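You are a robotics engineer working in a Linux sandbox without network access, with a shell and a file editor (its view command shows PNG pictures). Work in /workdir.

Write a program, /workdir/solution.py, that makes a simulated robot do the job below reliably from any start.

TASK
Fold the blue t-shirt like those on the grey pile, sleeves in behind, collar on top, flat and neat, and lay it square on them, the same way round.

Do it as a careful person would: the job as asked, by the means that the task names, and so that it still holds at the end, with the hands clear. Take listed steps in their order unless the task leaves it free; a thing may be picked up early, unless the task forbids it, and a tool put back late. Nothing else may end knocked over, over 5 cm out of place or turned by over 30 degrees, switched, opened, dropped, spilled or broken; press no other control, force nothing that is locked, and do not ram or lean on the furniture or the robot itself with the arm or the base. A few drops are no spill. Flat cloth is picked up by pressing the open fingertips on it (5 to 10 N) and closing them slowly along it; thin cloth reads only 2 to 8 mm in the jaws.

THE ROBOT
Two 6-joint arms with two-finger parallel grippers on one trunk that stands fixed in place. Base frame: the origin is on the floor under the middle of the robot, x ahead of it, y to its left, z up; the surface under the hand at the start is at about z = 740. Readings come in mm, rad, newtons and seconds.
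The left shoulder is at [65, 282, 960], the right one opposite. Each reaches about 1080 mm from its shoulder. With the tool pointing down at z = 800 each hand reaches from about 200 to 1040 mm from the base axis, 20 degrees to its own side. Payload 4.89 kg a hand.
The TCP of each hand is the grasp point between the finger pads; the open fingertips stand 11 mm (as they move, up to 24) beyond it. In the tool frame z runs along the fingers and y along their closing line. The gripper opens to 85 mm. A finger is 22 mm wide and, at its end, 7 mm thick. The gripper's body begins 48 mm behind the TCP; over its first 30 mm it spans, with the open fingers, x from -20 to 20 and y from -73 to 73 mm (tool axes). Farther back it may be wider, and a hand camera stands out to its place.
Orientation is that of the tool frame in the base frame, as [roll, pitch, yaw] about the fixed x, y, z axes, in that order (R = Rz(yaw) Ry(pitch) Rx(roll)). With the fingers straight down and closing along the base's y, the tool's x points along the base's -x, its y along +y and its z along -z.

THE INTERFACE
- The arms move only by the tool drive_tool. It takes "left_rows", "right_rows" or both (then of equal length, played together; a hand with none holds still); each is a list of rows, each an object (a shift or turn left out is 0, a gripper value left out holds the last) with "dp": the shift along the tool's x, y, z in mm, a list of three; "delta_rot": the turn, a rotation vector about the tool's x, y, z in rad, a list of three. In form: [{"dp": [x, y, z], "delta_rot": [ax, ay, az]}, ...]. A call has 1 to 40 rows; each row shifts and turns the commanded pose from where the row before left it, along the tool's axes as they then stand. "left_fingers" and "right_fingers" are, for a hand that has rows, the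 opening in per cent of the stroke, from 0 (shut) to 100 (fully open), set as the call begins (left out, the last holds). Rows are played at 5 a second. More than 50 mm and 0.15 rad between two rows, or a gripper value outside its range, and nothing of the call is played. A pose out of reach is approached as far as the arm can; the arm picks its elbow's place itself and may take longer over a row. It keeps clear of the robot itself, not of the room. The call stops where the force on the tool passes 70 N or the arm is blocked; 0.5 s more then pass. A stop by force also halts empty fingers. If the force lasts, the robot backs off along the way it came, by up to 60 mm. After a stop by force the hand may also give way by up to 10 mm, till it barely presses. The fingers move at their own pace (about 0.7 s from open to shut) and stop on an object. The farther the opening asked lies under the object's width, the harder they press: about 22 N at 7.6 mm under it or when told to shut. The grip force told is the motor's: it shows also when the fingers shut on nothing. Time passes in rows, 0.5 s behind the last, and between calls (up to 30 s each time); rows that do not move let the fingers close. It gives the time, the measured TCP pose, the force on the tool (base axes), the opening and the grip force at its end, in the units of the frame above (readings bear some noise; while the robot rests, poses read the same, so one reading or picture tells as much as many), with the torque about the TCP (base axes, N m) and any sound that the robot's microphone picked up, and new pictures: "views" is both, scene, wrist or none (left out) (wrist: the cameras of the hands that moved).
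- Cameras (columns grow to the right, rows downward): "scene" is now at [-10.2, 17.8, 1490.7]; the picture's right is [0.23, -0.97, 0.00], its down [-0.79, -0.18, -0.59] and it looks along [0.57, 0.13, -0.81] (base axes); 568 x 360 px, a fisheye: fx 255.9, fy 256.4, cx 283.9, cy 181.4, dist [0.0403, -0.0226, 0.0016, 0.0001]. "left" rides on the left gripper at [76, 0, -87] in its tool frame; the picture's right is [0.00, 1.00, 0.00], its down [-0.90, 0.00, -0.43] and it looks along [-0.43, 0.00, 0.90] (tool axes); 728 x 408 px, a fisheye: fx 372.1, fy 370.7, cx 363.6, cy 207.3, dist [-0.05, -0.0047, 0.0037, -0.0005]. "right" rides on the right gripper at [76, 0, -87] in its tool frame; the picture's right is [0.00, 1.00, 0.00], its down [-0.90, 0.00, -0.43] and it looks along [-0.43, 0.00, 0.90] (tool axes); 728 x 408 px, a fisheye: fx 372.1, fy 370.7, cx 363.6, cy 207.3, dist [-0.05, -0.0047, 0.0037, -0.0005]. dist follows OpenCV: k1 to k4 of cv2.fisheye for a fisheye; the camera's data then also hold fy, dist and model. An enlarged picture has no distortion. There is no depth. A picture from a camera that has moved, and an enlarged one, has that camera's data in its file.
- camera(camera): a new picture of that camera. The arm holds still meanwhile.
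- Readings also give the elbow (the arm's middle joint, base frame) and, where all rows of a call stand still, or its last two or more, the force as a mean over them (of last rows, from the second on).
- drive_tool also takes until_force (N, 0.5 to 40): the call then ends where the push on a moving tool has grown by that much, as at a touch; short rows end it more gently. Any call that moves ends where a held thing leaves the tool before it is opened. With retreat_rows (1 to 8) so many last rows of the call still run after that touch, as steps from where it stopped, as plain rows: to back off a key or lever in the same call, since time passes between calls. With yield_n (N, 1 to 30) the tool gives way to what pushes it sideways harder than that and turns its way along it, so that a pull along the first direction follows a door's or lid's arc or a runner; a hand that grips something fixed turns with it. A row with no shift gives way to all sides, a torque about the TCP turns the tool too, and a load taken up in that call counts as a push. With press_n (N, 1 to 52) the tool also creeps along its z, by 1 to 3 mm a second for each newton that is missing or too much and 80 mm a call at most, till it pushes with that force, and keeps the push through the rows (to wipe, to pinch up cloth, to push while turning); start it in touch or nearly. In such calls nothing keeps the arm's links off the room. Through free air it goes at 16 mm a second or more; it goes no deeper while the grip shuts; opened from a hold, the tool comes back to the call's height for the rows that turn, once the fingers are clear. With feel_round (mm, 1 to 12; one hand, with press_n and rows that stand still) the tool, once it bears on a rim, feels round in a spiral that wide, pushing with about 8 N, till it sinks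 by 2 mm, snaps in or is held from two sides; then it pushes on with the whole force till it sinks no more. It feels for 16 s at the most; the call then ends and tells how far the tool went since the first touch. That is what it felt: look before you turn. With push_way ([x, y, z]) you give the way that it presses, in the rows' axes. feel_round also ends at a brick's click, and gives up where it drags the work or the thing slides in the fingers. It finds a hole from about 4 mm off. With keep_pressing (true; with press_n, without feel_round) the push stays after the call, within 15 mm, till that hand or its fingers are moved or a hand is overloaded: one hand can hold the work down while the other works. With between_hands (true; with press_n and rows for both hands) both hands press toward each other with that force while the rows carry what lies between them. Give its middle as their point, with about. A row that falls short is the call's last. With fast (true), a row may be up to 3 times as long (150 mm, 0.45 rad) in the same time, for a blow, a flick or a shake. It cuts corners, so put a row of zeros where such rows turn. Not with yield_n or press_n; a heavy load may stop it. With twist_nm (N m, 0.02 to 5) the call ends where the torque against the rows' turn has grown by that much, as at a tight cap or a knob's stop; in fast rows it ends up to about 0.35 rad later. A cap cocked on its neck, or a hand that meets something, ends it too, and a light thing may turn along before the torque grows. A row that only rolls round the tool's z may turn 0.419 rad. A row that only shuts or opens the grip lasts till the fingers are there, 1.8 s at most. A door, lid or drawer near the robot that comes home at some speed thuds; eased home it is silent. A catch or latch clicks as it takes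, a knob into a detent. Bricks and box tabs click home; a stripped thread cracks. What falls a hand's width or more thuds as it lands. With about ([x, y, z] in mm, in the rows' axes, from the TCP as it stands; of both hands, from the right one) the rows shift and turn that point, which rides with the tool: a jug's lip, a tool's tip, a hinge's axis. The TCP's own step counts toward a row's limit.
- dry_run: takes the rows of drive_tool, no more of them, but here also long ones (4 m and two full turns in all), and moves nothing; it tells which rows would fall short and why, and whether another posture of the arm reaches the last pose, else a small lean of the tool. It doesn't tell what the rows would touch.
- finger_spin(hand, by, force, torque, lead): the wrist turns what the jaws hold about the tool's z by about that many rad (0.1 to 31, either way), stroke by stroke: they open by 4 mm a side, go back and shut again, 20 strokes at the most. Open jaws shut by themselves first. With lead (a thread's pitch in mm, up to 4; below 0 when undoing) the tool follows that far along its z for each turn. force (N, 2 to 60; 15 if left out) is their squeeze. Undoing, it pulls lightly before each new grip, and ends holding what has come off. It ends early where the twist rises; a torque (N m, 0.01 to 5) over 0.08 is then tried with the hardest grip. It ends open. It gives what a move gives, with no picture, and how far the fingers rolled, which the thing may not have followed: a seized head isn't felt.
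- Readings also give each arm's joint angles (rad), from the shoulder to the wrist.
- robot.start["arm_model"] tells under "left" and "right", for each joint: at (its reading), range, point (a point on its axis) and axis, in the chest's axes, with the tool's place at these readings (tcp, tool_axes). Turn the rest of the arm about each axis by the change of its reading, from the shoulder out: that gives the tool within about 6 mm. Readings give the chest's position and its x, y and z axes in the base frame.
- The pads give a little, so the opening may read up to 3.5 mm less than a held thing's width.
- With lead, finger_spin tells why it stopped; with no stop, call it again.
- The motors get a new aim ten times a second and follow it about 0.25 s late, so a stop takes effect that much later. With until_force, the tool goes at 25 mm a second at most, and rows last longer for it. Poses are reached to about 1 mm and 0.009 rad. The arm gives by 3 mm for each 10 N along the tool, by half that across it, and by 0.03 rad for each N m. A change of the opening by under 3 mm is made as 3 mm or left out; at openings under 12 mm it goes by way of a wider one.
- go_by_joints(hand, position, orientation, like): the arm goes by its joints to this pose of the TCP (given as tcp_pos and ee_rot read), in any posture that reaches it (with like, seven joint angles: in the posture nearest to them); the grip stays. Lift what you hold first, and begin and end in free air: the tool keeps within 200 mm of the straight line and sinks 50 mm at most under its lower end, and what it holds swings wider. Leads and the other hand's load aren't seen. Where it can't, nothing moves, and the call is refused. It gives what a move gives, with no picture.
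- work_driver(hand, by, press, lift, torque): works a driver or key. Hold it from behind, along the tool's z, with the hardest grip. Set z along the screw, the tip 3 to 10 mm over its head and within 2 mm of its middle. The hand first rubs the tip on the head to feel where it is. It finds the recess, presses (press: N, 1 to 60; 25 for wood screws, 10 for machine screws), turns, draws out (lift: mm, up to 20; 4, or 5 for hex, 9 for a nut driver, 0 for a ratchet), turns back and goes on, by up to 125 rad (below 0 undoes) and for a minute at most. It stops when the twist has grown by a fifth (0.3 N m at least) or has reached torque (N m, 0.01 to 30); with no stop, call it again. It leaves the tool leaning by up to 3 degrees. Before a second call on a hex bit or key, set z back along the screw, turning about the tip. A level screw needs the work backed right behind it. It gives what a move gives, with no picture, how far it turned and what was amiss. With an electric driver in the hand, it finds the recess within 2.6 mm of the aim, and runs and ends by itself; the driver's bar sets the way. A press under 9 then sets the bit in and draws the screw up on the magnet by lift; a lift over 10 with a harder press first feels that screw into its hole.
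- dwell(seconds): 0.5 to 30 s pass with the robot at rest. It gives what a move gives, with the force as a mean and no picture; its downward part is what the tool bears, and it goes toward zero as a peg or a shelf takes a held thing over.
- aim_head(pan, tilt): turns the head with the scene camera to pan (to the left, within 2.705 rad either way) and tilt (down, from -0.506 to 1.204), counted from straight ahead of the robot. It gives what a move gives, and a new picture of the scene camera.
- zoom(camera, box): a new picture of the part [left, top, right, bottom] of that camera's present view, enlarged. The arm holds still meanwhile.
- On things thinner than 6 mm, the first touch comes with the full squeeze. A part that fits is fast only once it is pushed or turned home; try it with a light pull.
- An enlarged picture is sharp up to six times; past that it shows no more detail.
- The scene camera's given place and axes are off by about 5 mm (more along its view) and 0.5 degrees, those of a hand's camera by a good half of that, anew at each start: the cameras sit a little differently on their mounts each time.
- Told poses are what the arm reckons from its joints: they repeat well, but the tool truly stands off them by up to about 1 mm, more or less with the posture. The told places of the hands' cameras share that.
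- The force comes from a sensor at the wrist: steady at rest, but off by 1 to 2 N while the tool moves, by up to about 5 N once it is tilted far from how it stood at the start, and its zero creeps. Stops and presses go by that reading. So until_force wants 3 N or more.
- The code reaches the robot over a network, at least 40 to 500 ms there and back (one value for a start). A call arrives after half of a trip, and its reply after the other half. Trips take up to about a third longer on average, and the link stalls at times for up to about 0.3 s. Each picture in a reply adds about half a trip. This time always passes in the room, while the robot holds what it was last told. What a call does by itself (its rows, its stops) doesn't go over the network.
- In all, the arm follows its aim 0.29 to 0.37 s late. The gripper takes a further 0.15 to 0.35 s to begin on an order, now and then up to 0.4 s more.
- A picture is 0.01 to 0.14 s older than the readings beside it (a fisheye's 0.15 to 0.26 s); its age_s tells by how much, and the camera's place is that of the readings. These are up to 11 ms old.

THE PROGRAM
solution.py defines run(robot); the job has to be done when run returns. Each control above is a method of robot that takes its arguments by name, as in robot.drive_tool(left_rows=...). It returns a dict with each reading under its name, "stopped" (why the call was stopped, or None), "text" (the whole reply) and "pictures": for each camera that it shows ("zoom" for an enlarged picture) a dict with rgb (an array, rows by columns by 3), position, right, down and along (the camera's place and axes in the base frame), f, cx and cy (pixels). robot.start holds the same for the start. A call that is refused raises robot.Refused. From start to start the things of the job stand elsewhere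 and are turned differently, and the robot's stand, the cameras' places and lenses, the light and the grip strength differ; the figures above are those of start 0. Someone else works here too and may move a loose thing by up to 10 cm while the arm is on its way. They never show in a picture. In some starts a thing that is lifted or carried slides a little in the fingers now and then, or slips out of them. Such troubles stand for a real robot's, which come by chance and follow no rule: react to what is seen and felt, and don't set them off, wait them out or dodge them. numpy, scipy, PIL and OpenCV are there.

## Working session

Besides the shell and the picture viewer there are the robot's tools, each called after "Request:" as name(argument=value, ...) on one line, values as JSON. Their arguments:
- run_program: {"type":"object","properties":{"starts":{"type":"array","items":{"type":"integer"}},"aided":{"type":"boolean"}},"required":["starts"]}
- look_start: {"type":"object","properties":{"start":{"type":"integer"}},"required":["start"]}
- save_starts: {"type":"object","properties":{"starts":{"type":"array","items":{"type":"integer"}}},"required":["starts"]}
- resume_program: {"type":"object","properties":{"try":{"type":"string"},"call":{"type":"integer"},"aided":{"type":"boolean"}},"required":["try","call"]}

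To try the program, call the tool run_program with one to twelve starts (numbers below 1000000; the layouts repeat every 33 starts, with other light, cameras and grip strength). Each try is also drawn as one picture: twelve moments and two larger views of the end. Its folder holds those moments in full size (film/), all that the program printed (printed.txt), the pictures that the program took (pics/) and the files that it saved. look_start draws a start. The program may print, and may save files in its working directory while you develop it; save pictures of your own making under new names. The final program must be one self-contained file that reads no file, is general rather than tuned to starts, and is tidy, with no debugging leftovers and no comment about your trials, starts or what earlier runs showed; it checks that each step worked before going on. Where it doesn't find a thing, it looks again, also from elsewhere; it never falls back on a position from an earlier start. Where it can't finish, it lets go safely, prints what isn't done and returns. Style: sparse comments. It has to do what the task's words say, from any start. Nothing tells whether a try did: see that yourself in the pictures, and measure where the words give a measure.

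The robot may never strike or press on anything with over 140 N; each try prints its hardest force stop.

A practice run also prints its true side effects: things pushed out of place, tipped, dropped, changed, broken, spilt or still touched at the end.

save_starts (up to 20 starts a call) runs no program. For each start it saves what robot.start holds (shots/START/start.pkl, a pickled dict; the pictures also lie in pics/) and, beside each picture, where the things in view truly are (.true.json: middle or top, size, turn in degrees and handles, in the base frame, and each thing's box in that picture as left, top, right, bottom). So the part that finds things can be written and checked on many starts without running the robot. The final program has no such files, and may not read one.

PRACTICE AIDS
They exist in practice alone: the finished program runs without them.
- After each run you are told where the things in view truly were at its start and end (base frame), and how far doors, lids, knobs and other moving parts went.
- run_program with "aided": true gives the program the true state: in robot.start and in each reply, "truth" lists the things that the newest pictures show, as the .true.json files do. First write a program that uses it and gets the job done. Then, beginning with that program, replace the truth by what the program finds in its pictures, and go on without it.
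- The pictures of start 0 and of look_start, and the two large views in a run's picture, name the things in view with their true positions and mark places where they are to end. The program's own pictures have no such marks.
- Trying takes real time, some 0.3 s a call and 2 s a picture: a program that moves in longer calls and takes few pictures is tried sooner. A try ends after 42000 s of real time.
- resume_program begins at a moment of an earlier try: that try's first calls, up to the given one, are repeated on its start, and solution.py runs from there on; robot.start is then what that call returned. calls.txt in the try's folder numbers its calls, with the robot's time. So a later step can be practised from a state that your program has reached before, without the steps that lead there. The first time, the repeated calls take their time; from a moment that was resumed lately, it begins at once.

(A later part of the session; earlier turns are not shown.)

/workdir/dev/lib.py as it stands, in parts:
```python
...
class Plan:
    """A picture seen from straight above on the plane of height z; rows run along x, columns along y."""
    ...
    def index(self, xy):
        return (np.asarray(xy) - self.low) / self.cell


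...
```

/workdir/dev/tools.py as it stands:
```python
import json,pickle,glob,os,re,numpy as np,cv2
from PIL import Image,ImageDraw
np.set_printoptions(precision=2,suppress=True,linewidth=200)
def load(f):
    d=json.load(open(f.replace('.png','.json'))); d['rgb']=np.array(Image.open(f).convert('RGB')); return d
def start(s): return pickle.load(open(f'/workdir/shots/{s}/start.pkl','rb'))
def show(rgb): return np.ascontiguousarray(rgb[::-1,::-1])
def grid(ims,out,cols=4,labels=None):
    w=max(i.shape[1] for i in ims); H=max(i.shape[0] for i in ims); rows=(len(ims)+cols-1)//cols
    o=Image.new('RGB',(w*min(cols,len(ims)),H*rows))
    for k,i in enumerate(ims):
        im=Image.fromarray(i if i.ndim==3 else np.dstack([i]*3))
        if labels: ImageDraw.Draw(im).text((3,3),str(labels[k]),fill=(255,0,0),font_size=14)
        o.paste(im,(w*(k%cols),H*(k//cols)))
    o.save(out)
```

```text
    ! right joints allow a turn about the tool's z of: [1.92, -4.189]
    T [[959, 504, 749], [718, 237, 746], [971, -250, 767], [584, 123, 742]] neck [830, -167, 742] open 0.54 top 776.0
pinch {'left': (array([954.25, 482.52]), -0.21765061628704285), 'right': (array([733.56, 221.44]), 0.7853981633974483)} {'left': 0.0, 'right': 0.0}
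#32 drive_tool {'left_rows': 10, 'right_rows': 10, 'fast': True} real 3/672 clock 70.6
    left [332.0, 313.4, 1401.8] F [1.7, -1.0, -0.2] w 0.0 g 27.6
    right [329.4, -16.6, 1400.0] F [0.2, 0.4, -1.3] w 0.0 g 30.1
    ! left joints allow a turn about the tool's z of: [2.793, -3.142]
    ! right joints allow a turn about the tool's z of: [2.269, -3.84]
    T [[959, 504, 749], [718, 237, 746], [971, -250, 767], [584, 123, 742]] neck [830, -167, 742] open 0.54 top 776.0
#33 drive_tool {'left_rows': 10, 'right_rows': 10, 'until_force': 4, 'views': 'scene'} real 5/676 clock 76.3
    left [327.8, 411.6, 1399.8] F [1.9, -0.5, -0.2] w 0.0 g 28.0
    right [329.9, -118.4, 1401.2] F [0.3, 1.2, -0.6] w 0.0 g 29.7
    ! left joints allow a turn about the tool's z of: [2.269, -3.665]
    ! right joints allow a turn about the tool's z of: [2.443, -3.491]
    T [[959, 504, 749], [718, 237, 746], [971, -250, 767], [584, 123, 742]] neck [830, -167, 742] open 0.54 top 776.0
width 522.0
#34 drive_tool {'left_rows': 14, 'right_rows': 14, 'fast': True} real 13/689 clock 80.0
    left [940.1, 405.4, 773.3] F [0.8, -1.4, 0.3] w 0.0 g 28.0
    right [935.8, -114.4, 768.9] F [-0.5, 1.2, 0.7] w 0.0 g 29.9
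    ! left joints allow a turn about the tool's z of: [2.793, -3.142]
    ! right joints allow a turn about the tool's z of: [2.793, -3.142]
    T [[963, 505, 749], [721, 239, 746], [969, -250, 768], [585, 124, 743]] neck [833, -164, 742] open 0.54 top 777.0
#35 drive_tool {'left_rows': 11, 'right_rows': 11, 'left_fingers': 50, 'right_fingers': 50, 'fast': True} real 26/715 clock 83.9
    left [429.4, 471.9, 1147.9] F [0.7, -1.4, -0.4] w 43.2 g 0.0
    right [430.3, -470.0, 1150.3] F [2.0, 0.6, -0.2] w 42.8 g 0.0
    ! left joints allow a turn about the tool's z of: [2.443, -3.491]
    ! right joints allow a turn about the tool's z of: [3.491, -2.443]
    T [[967, 499, 749], [721, 239, 746], [969, -250, 768], [585, 124, 743]] neck [832, -164, 742] open 0.54 top 776.0
#36 zoom {'camera': 'scene', 'box': [139, 127, 366, 249]} real 1/716 clock None
#37 camera {'camera': 'scene'} real 0/716 clock None

start 11: the program crashed; ended at 45 s after 21 calls; force stops 1, the hardest at 192 N; side effects: none; picture: runs/006_start11/film.png
truly, at the start (base frame, mm): blue work t-shirt middle [561.0, 49.0, 779.0], its own corners (two of the hem, then the upper outer ends) [[439.0, 99.0, 742.0], [516.0, 70.0, 742.0], [545.0, -19.0, 741.0], [488.0, 174.0, 741.0]], the middle of its top edge [682.0, 32.0, 742.0], 14% lying open; folded work t-shirt middle [608.0, -333.0, 769.0], turned -100.0 degrees; folded work t-shirt middle [624.0, -332.0, 749.0], turned -102.0 degrees; white washing tub middle [735.0, 640.0, 775.0], turned -4.0 degrees
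truly, at the end (base frame, mm): blue work t-shirt middle [862.0, 150.0, 749.0], its own corners (two of the hem, then the upper outer ends) [[978.0, 528.0, 807.0], [726.0, 236.0, 754.0], [963.0, -220.0, 771.0], [580.0, 299.0, 746.0]], the middle of its top edge [695.0, -51.0, 742.0], 60% lying open; white washing tub middle [831.0, 601.0, 775.0], turned -2.0 degrees
3 g 0.1
    ! left joints allow a turn about the tool's z of: [2.443, -3.491]
    ! right joints allow a turn about the tool's z of: [3.491, -2.443]
    T [[978, 528, 807], [726, 236, 754], [963, -220, 771], [580, 299, 746]] neck [695, -51, 742] open 0.6 top 827.0
#18 zoom {'camera': 'scene', 'box': [139, 124, 363, 245]} real 1/664 clock None
#19 camera {'camera': 'scene'} real 1/664 clock None
#20 drive_tool {'left_rows': 10, 'right_rows': 10, 'left_fingers': 49.411764705882355, 'right_fingers': 49.411764705882355, 'fast': True} real 1/666 clock 44.9
    left [935.9, 504.2, 908.2] F [0.7, 0.7, 1.0] w 42.3 g 0.1
    right [585.0, 241.0, 905.9] F [-0.2, 0.0, -0.4] w 42.3 g 0.1
    ! left joints allow a turn about the tool's z of: [4.014, -2.094]
    ! right joints allow a turn about the tool's z of: [1.745, -4.189]
    ! stopped in row 8 (left hand): the force on the tool passed its limit at 192 N (the readings are from after the stop); the commanded pose is now the measured one
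    T [[978, 528, 807], [726, 236, 754], [963, -220, 771], [580, 299, 746]] neck [695, -51, 742] open 0.6 top 827.0
Traceback (most recent call last):
  File "solution.py", line 390, in run
    both(key(2), key(3), 480, 'away', None) if s in (6, 12, 19) else both(key(0), key(3), 400, 'away', None)
                                                                     ~~~~^^^^^^^^^^^^^^^^^^^^^^^^^^^^^^^^^^^
  File "solution.py", line 359, in both
    print('pinch', spots, H.pinch(spots))
                          ~~~~~~~^^^^^^^
  File "solution.py", line 274, in pinch
    b.move(dict(low, rows=3), press_n=force)
    ~~~~~~^^^^^^^^^^^^^^^^^^^^^^^^^^^^^^^^^^
  File "solution.py", line 169, in move
    return self.play(paths, **options)
           ~~~~~~~~~^^^^^^^^^^^^^^^^^^
  File "solution.py", line 144, in play
    self.state = self.robot.drive_tool(**rows, **extra)
                 ~~~~~~~~~~~~~~~~~~~~~^^^^^^^^^^^^^^^^^
  File "solution.py", line 303, in g
    t = _time.time(); r = f(**kw); self.n += 1
                          ~^^^^^^
Refused: fast goes without yield_n and press_n
```

```bash
cd /workdir; grep -h -B5 'passed its limit' runs/006*/printed.txt | grep -v 'joints allow' | cut -c1-120 | grep -v '^--' | awk '/^#/{printf "\n"} {printf "%s |", $0}' | sed 's/  */ /g; s/drive_tool {[^}]*}*//; s/the force on the tool passed its limit//' | cut -c1-260; cat > dev/plans.py <<'E'
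import sys; sys.path.insert(0,'/workdir/dev')
from lib import *; from tools import *
def plans(run,starts,out,cols,cell=3.0,low=(180,-450),high=(1100,600),skip=1,kind='zoom'):
    ims=[];lab=[]
    for s in starts:
        fs=sorted(glob.glob(f'/workdir/runs/{run}_start{s}/pics/*_{kind}.png'))[skip:]
        for k in range(cols):
            if k<len(fs): ims.append(show(Plan(load(fs[k]),low,high,742,cell).rgb)); lab.append(f'{s}/{fs[k][-12:-9]}')
            else: ims.append(np.zeros((10,10,3),np.uint8)); lab.append('')
    return ims,lab
if __name__=='__main__':
    ims,lab=plans(sys.argv[1],sys.argv[2].split(','),None,int(sys.argv[3]))
    grid(ims,'/workdir/pics/a.png',int(sys.argv[4]),lab)
E
python3 dev/plans.py 006 0,7,10,17,20,8,6,12,19,14,18,11 3 6
```

```text
#20 
#21  real 1/660 clock 43.6 | left [840.0, 250.1, 861.1] F [-2.6, -0.4, 1.6] w 42.4 g 0.2 | right [643.6, -33.4, 856.1] F [0.5, 0.0, -0.4] w 42.4 g 0.1 | ! stopped in row 3 (left hand):  at 70 N (the readings are from after the stop |
#20 
#21  real 1/715 clock 51.3 | left [887.2, 213.0, 887.8] F [-1.7, 1.4, -1.2] w 43.2 g 0.1 | right [791.4, -221.3, 871.5] F [0.9, 0.4, -0.8] w 42.0 g 0.0 | ! stopped in row 3 (left hand):  at 94 N (the readings are from after the stop |
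#20 
#20 
#21  real 6/651 clock 39.3 | left [689.3, 203.1, 819.7] F [-1.1, -1.0, 1.3] w 42.8 g 0.0 | right [938.2, -201.8, 839.8] F [-0.4, -0.6, 0.7] w 42.3 g 0.1 | ! stopped in row 3 (right hand):  at 89 N (the readings are from after the sto |
#29 
#21  real 1/564 clock 40.8 | left [940.7, 480.3, 851.1] F [-5.9, -0.8, -0.1] w 44.1 g 0.0 | right [500.8, 227.5, 854.9] F [1.1, -0.2, -2.0] w 42.9 g 0.1 | ! stopped in row 3 (left hand):  at 119 N (the readings are from after the sto |
#30 
#31  real 1/636 clock 91.3 | left [941.2, 475.8, 882.4] F [0.0, 0.2, 0.5] w 47.6 g 0.0 | right [837.3, 62.6, 871.6] F [0.1, 0.1, -0.2] w 43.2 g 0.0 | ! stopped in row 3 (left hand):  at 108 N (the readings are from after the sto |
#20 
#21  real 1/613 clock 41.8 | left [932.0, 487.8, 851.3] F [-21.2, -5.4, 4.0] w 46.0 g 0.1 | right [601.5, 112.2, 841.8] F [-0.4, 0.1, 0.6] w 42.8 g 0.2 | ! stopped in row 3 (left hand):  at 76 N (the readings are from after the stop |
#29 
#30  real 1/667 clock 64.6 | left [934.3, 482.0, 879.6] F [-12.0, -3.9, -0.8] w 42.0 g 0.0 | right [716.0, 201.2, 875.6] F [-0.9, 1.2, 1.1] w 42.0 g 0.0 | ! stopped in row 3 (left hand):  at 88 N (the readings are from after the stop |
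#20 
#21  real 1/661 clock 43.0 | left [611.7, 172.4, 858.4] F [0.1, 0.5, -0.5] w 42.7 g 0.1 | right [941.1, -239.6, 870.2] F [-16.5, -2.1, 0.9] w 42.7 g 0.1 | ! stopped in row 3 (right hand):  at 95 N (the readings are from after the sto |
#29 
#30  real 1/704 clock 65.6 | left [936.5, 426.4, 877.3] F [-0.5, 0.8, 0.3] w 42.3 g 0.0 | right [814.7, 61.7, 866.8] F [-1.1, 0.5, 0.1] w 42.3 g 0.0 | ! stopped in row 3 (left hand):  at 107 N (the readings are from after the sto |
#20 
#21  real 1/663 clock 42.8 | left [481.8, 223.8, 855.9] F [-2.0, -0.1, 1.4] w 42.9 g 0.2 | right [883.6, -241.5, 862.4] F [0.0, 0.8, 3.5] w 42.9 g 0.0 | ! stopped in row 3 (right hand):  at 70 N (the readings are from after the sto |
#29 
#20 
#21  real 1/696 clock 49.2 | left [801.5, 228.5, 869.1] F [0.1, -0.2, -0.4] w 42.5 g 0.1 | right [833.4, -116.4, 873.8] F [-2.4, -0.8, -0.6] w 46.4 g 1.2 | ! stopped in row 3 (right hand):  at 70 N (the readings are from after the sto |
```

View /workdir/pics/a.png

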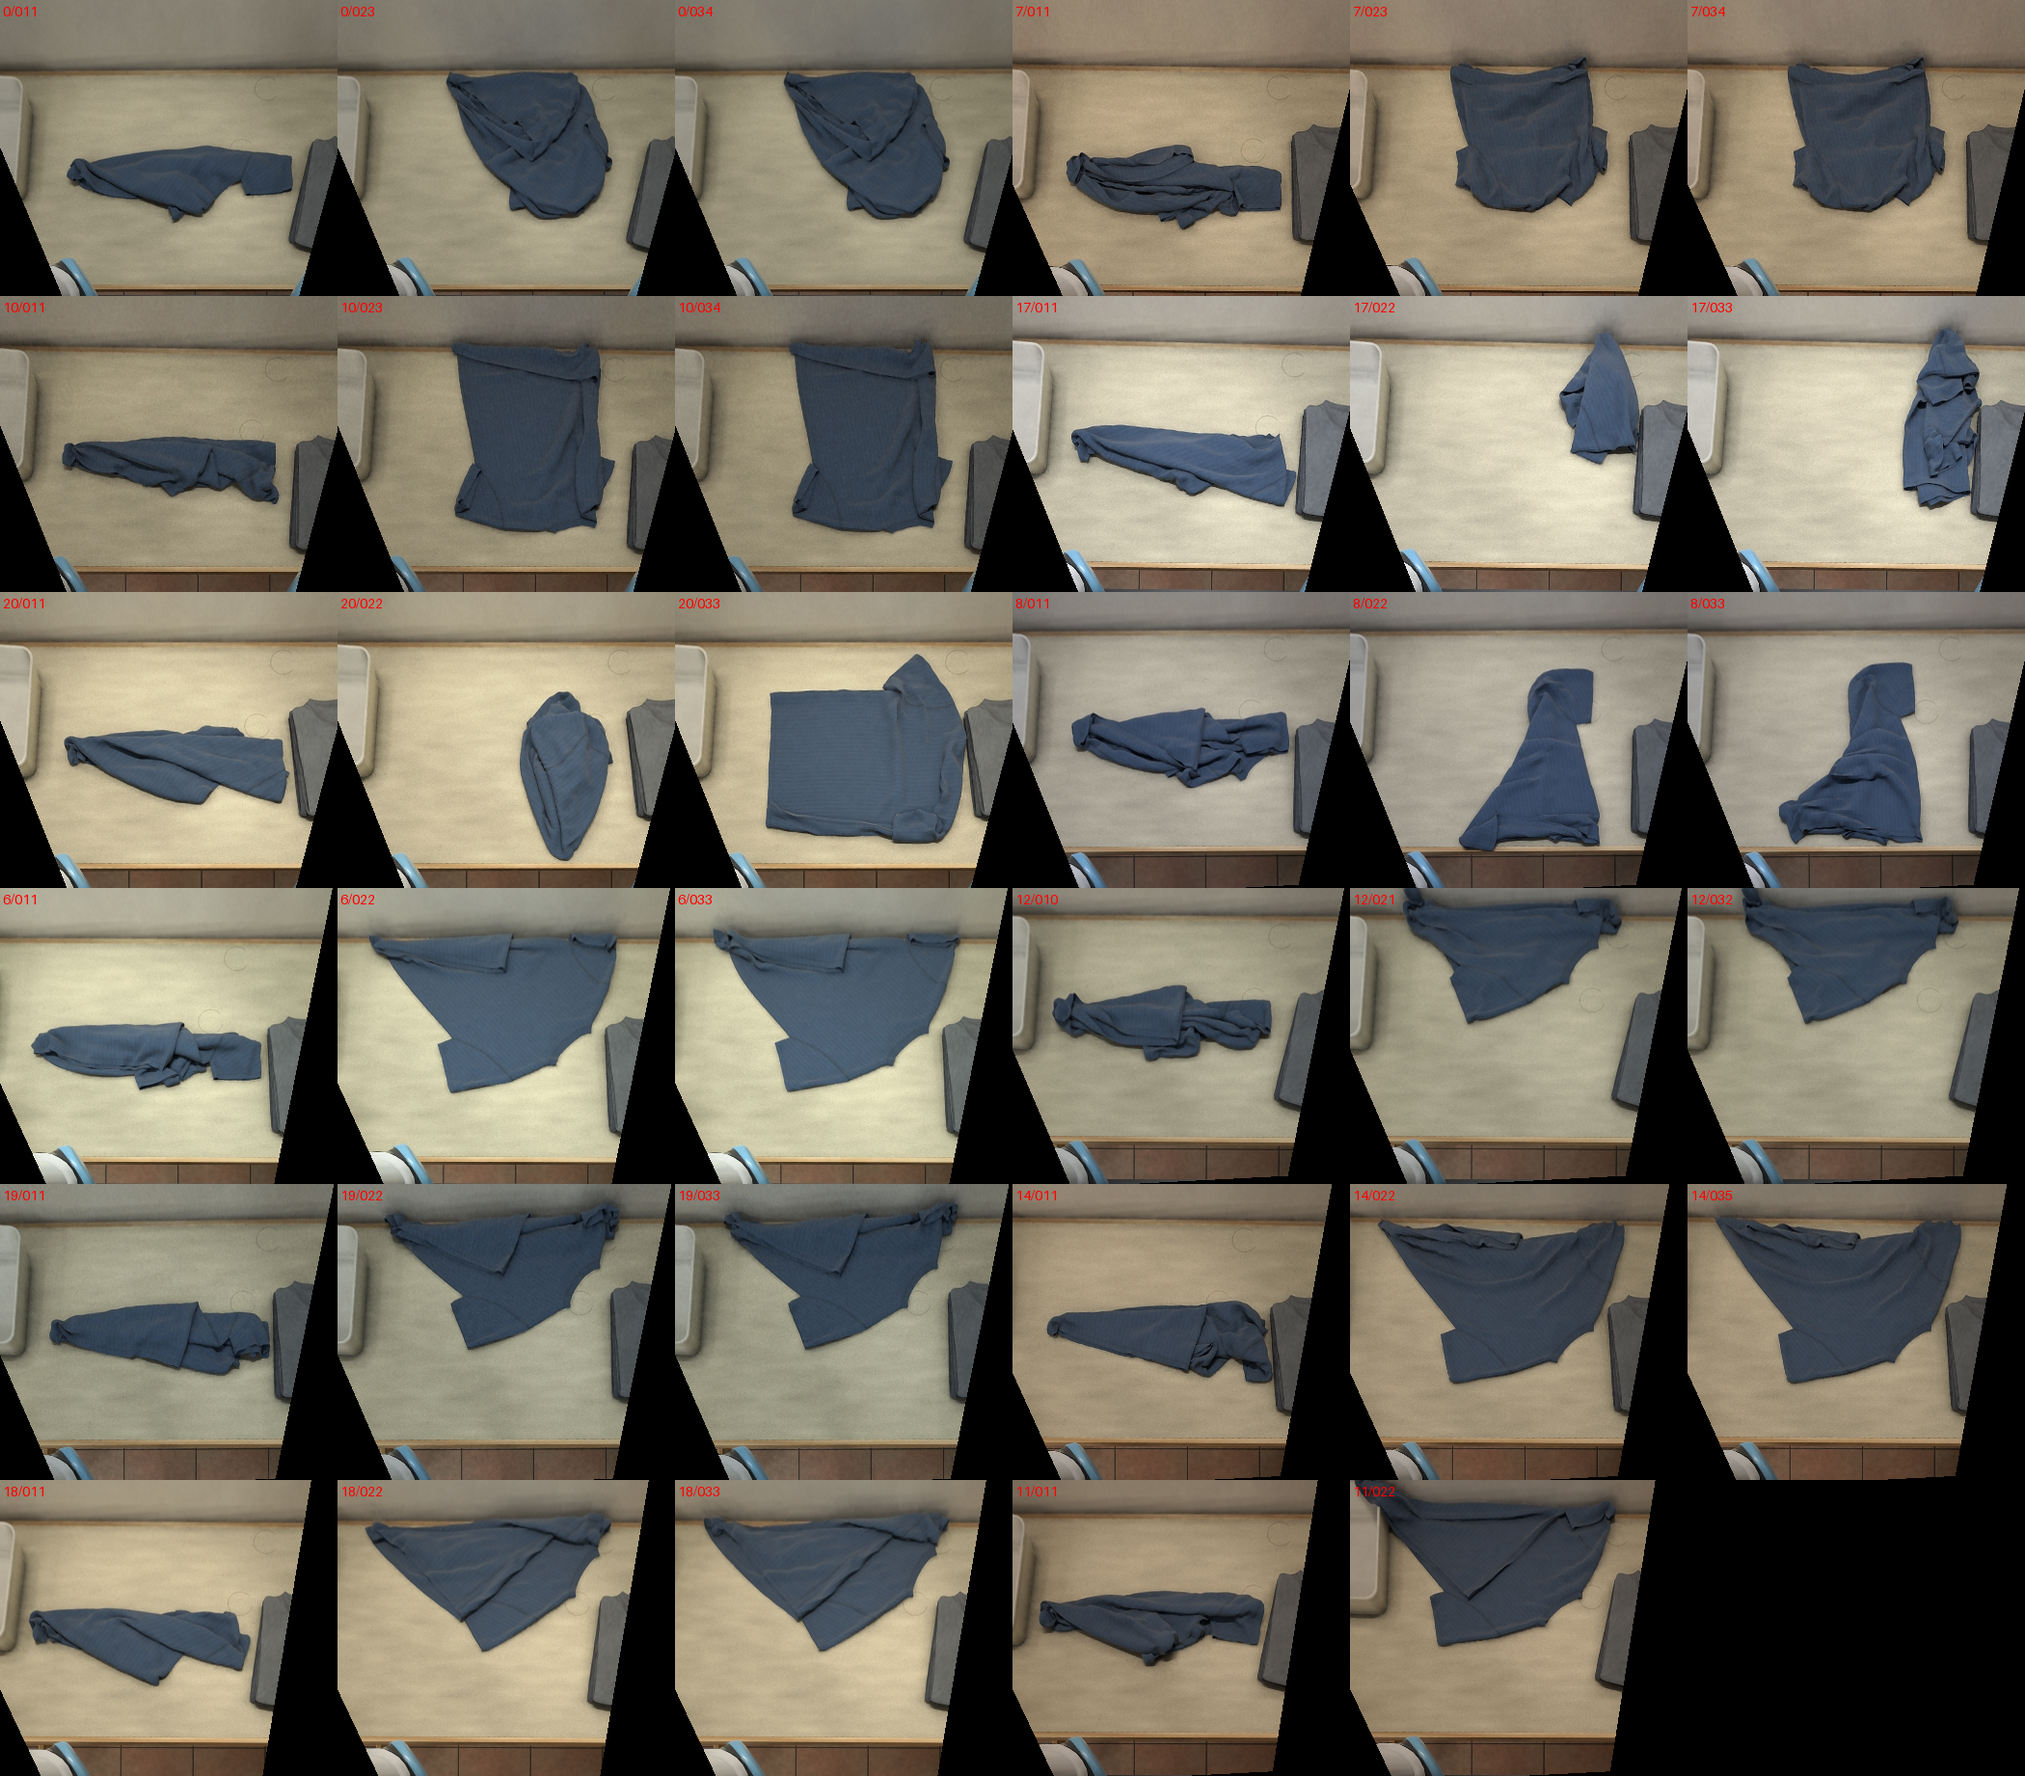

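```bash
cd /workdir
cat > /tmp/t.py <<'E'
import sys; sys.path.insert(0,'/workdir/dev')
from lib import *; from tools import *
ims=[]
for f,lo,hi in (('006_start20/pics/033',(290,-380),(950,380)),('006_start6/pics/022',(400,-340),(1000,520))):
    P=Plan(load(f'/workdir/runs/{f}_zoom.png'),lo,hi,742,0.85)
    im=np.clip((P.rgb.astype(float))*1.7,0,255).astype(np.uint8)
    for x in range(0,1200,100):
        for y in range(-400,600,100):
            i,j=P.index([x,y]).astype(int); cv2.circle(im,(int(j),int(i)),2,(255,0,0) if y else (0,255,0),-1)
    ims.append(show(im))
grid(ims,'/workdir/pics/a.png',2)
E
python3 /tmp/t.py; grep -h -e width -e pinch runs/006_start{6,12,19,14,18,11,10,7,0}/printed.txt | grep -v 532 | grep -v 522| cut -c1-200 | sed 's/array//g' | grep -v "'left': 0.0, 'right': 0.0"
```

```text
pinch {'left': (([575.29, 464.  ]), 0.013332543294145571), 'right': (([ 535.25, -188.24]), 2.9931597443396982)} {'left': 3.0, 'right': 4.8}
width 752.0
width 672.0
    print('pinch', spots, H.pinch(spots))
  File "solution.py", line 274, in pinch
pinch {'left': (([638.08, 399.03]), 0.04930212018039448), 'right': (([ 650.14, -170.  ]), 3.1351202520624977)} {'left': 8.1, 'right': 7.6}
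width 612.0
width 672.0
    print('pinch', spots, H.pinch(spots))
  File "solution.py", line 274, in pinch
pinch {'left': (([620.36, 405.  ]), 0.016436875749311186), 'right': (([ 591.76, -209.17]), 3.015977684909279)} {'left': 2.8, 'right': 5.6}
width 674.8
width 672.0
pinch {'left': (([620.67, 431.  ]), -0.01499887515185061), 'right': (([ 497.32, -143.14]), 2.601173153319209)} {'left': 1.7, 'right': 2.9}
width 752.0
width 592.0
width 739.1
width 592.0
pinch {'left': (([624.79, 456.07]), 0.0813907960668343), 'right': (([ 611.85, -145.19]), 3.0117539693959205)} {'left': 2.7, 'right': 6.8}
width 752.0
    print('pinch', spots, H.pinch(spots))
  File "solution.py", line 274, in pinch
pinch {'left': (([562.5 , 338.01]), 0.022659010777379862), 'right': (([523.86,  34.68]), 1.0303768265243125)} {'left': 1.6, 'right': 6.4}
width 418.5
pinch {'left': (([517.93, 367.  ]), -0.003184702608983514), 'right': (([566.88,  52.91]), 4.295490909974796)} {'left': 5.5, 'right': 2.9}
width 427.59999999999997
width 411.9
```

View /workdir/pics/a.png

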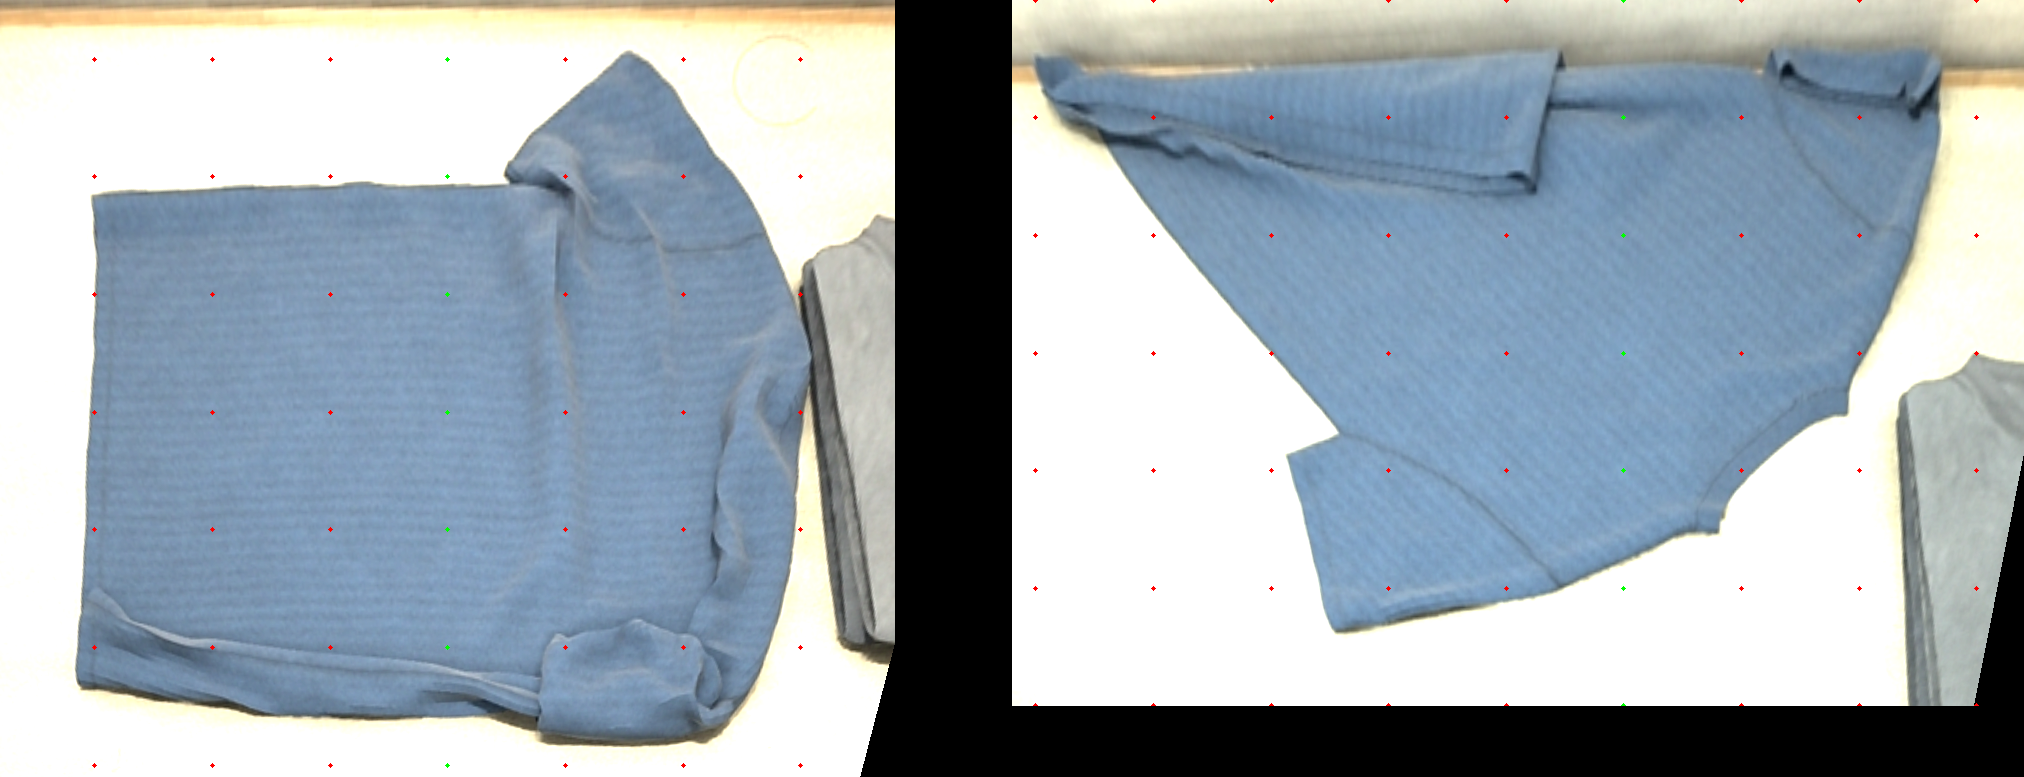

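```bash
cd /workdir; cat > /tmp/t.py <<'E'
import sys; sys.path.insert(0,'/workdir/dev')
from lib import *; from tools import *
ims=[]
for f,c in (('006_start6/pics/022',(607,-117)),('006_start14/pics/022',(607,-99)),('006_start19/pics/022',(794,-148)),('006_start12/pics/021',(852,-109)),('006_start18/pics/022',(830,-167)),('006_start11/pics/022',(695,-51)),('006_start10/pics/023',(381,-139)),('004_start0/pics/002',(620,-490))):
    c=np.array(c)+[30,30]
    P=Plan(load(f'/workdir/runs/{f}_zoom.png'),c-150,c+150,742,0.8)
    g=P.rgb.astype(float); m=np.median(g[...,2][(g[...,2]<150)&P.seen])
    ims.append(show(np.clip((g-m*0.45)*150/(m*0.55),0,255).astype(np.uint8)))
grid(ims,'/workdir/pics/a.png',4)
E
python3 /tmp/t.py
```

```text
(no output)
```

View /workdir/pics/a.png

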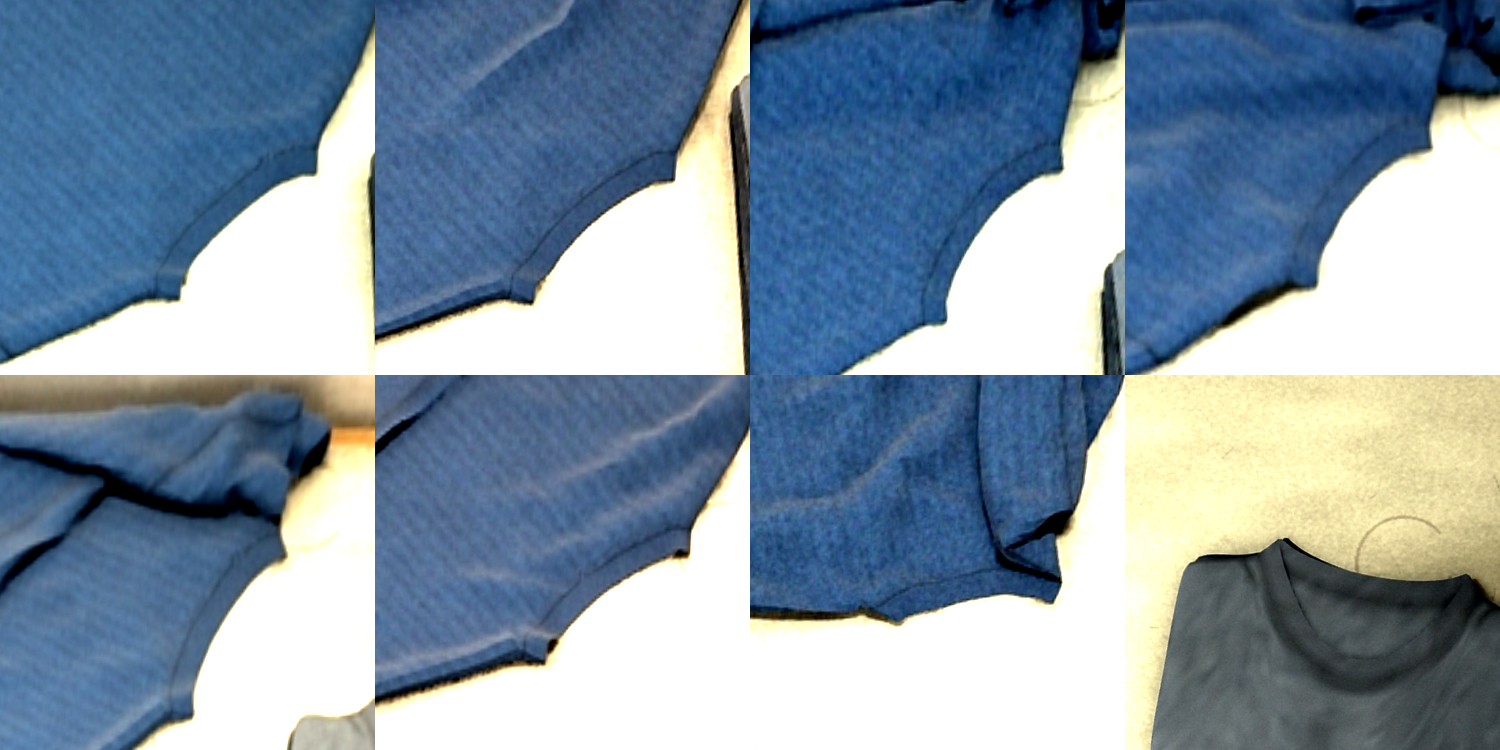

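```bash
cd /workdir; ls dev; wc -l dev/*.py; cat dev/core.py
```

```text
body.py
chain.py
core.py
dbg.py
e2.py
e3.py
fake.py
layouts.json
lib.py
mont.py
plans.py
prim.py
tools.py
vis.py
   82 dev/body.py
   42 dev/chain.py
   87 dev/core.py
   37 dev/dbg.py
   23 dev/e2.py
   64 dev/e3.py
   31 dev/fake.py
  228 dev/lib.py
   13 dev/mont.py
   13 dev/plans.py
   62 dev/prim.py
   15 dev/tools.py
   59 dev/vis.py
  756 total
import cv2
import numpy as np
from scipy import ndimage, optimize
from scipy.spatial.transform import Rotation

HANDS = ("left", "right")
SIDE = {"left": 1.0, "right": -1.0}
UP = np.array([0.0, 0.0, 1.0])


def unit(v):
    v = np.asarray(v, float)
    return v / max(np.linalg.norm(v), 1e-9)


def heading(v):
    return float(np.arctan2(v[1], v[0]))


def way(angle):
    return np.array([np.cos(angle), np.sin(angle)])


def wrap(angle):
    return (angle + np.pi) % (2 * np.pi) - np.pi


def at(xy, z):
    return np.array([xy[0], xy[1], z], float)


def turn(vector):
    return cv2.Rodrigues(np.asarray(vector, float))[0]


def turn_between(a, b):
    return Rotation.from_matrix(a.T @ b).as_rotvec()


def other(hand):
    return "right" if hand == "left" else "left"


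def tool(yaw, lean=0.0, toward=0.0):
    """Fingers down, closing across the heading yaw, then leant so that they point to the heading toward."""
    upright = turn(UP * yaw) @ np.diag([-1.0, 1.0, -1.0])
    return turn(at(way(toward - np.pi / 2), 0) * lean) @ upright


class Arm:
    """Closed-form kinematics of one arm, elbow up."""

    UPPER, FORE, OFFSET, WRIST, HAND = 425.0, 392.2, 134.0, 100.0, 242.0

    def __init__(self, hand, start):
        model = start["arm_model"][hand]
        self.side = SIDE[hand]
        self.base = np.array(model["point"][0]) + np.array(start["chest position"])
        self.range = np.array(model["range"])[[0, 1, 3, 4, 5, 6]]

    def bearing(self, p):
        d = np.asarray(p)[:2] - self.base[:2]
        return heading(d) + self.side * np.arcsin(min(1.0, self.OFFSET / np.linalg.norm(d)))

    def solve(self, p, R):
        """Joint angles and the stretch that is left (mm, below 0 out of reach)."""
        z = R[:, 2]
        wrist = p - self.HAND * z
        psi = self.bearing(wrist)
        e, n = at(way(psi), 0), at(way(psi + np.pi / 2), 0)
        a = unit(np.cross(z, n))
        phi = np.arctan2(-a[2], a @ e)
        v = wrist - self.WRIST * a - self.base
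        r, h = v @ e, v[2]
        span = np.hypot(r, h)
        c = (span**2 - self.UPPER**2 - self.FORE**2) / (2 * self.UPPER * self.FORE)
        elbow = np.arccos(np.clip(c, -1, 1))
        shoulder = np.arctan2(r, h) - np.arctan2(self.FORE * np.sin(elbow), self.UPPER + self.FORE * np.cos(elbow))
        swing = np.arccos(np.clip(-self.side * (z @ n), -1, 1))
        roll = self.side * np.arctan2(np.cross(a, -R[:, 0]) @ -z, a @ -R[:, 0])
        q = np.array([-self.side * psi, shoulder, elbow, shoulder + elbow - phi, swing, roll])
        return q, self.UPPER + self.FORE - span

    def reaches(self, p, R, spare=12.0):
        q, stretch = self.solve(p, R)
        inside = np.all(q > self.range[:, 0] + 0.08) and np.all(q < self.range[:, 1] - 0.08)
        return bool(inside and stretch > spare and abs(np.sin(q[4])) > 0.25)
```

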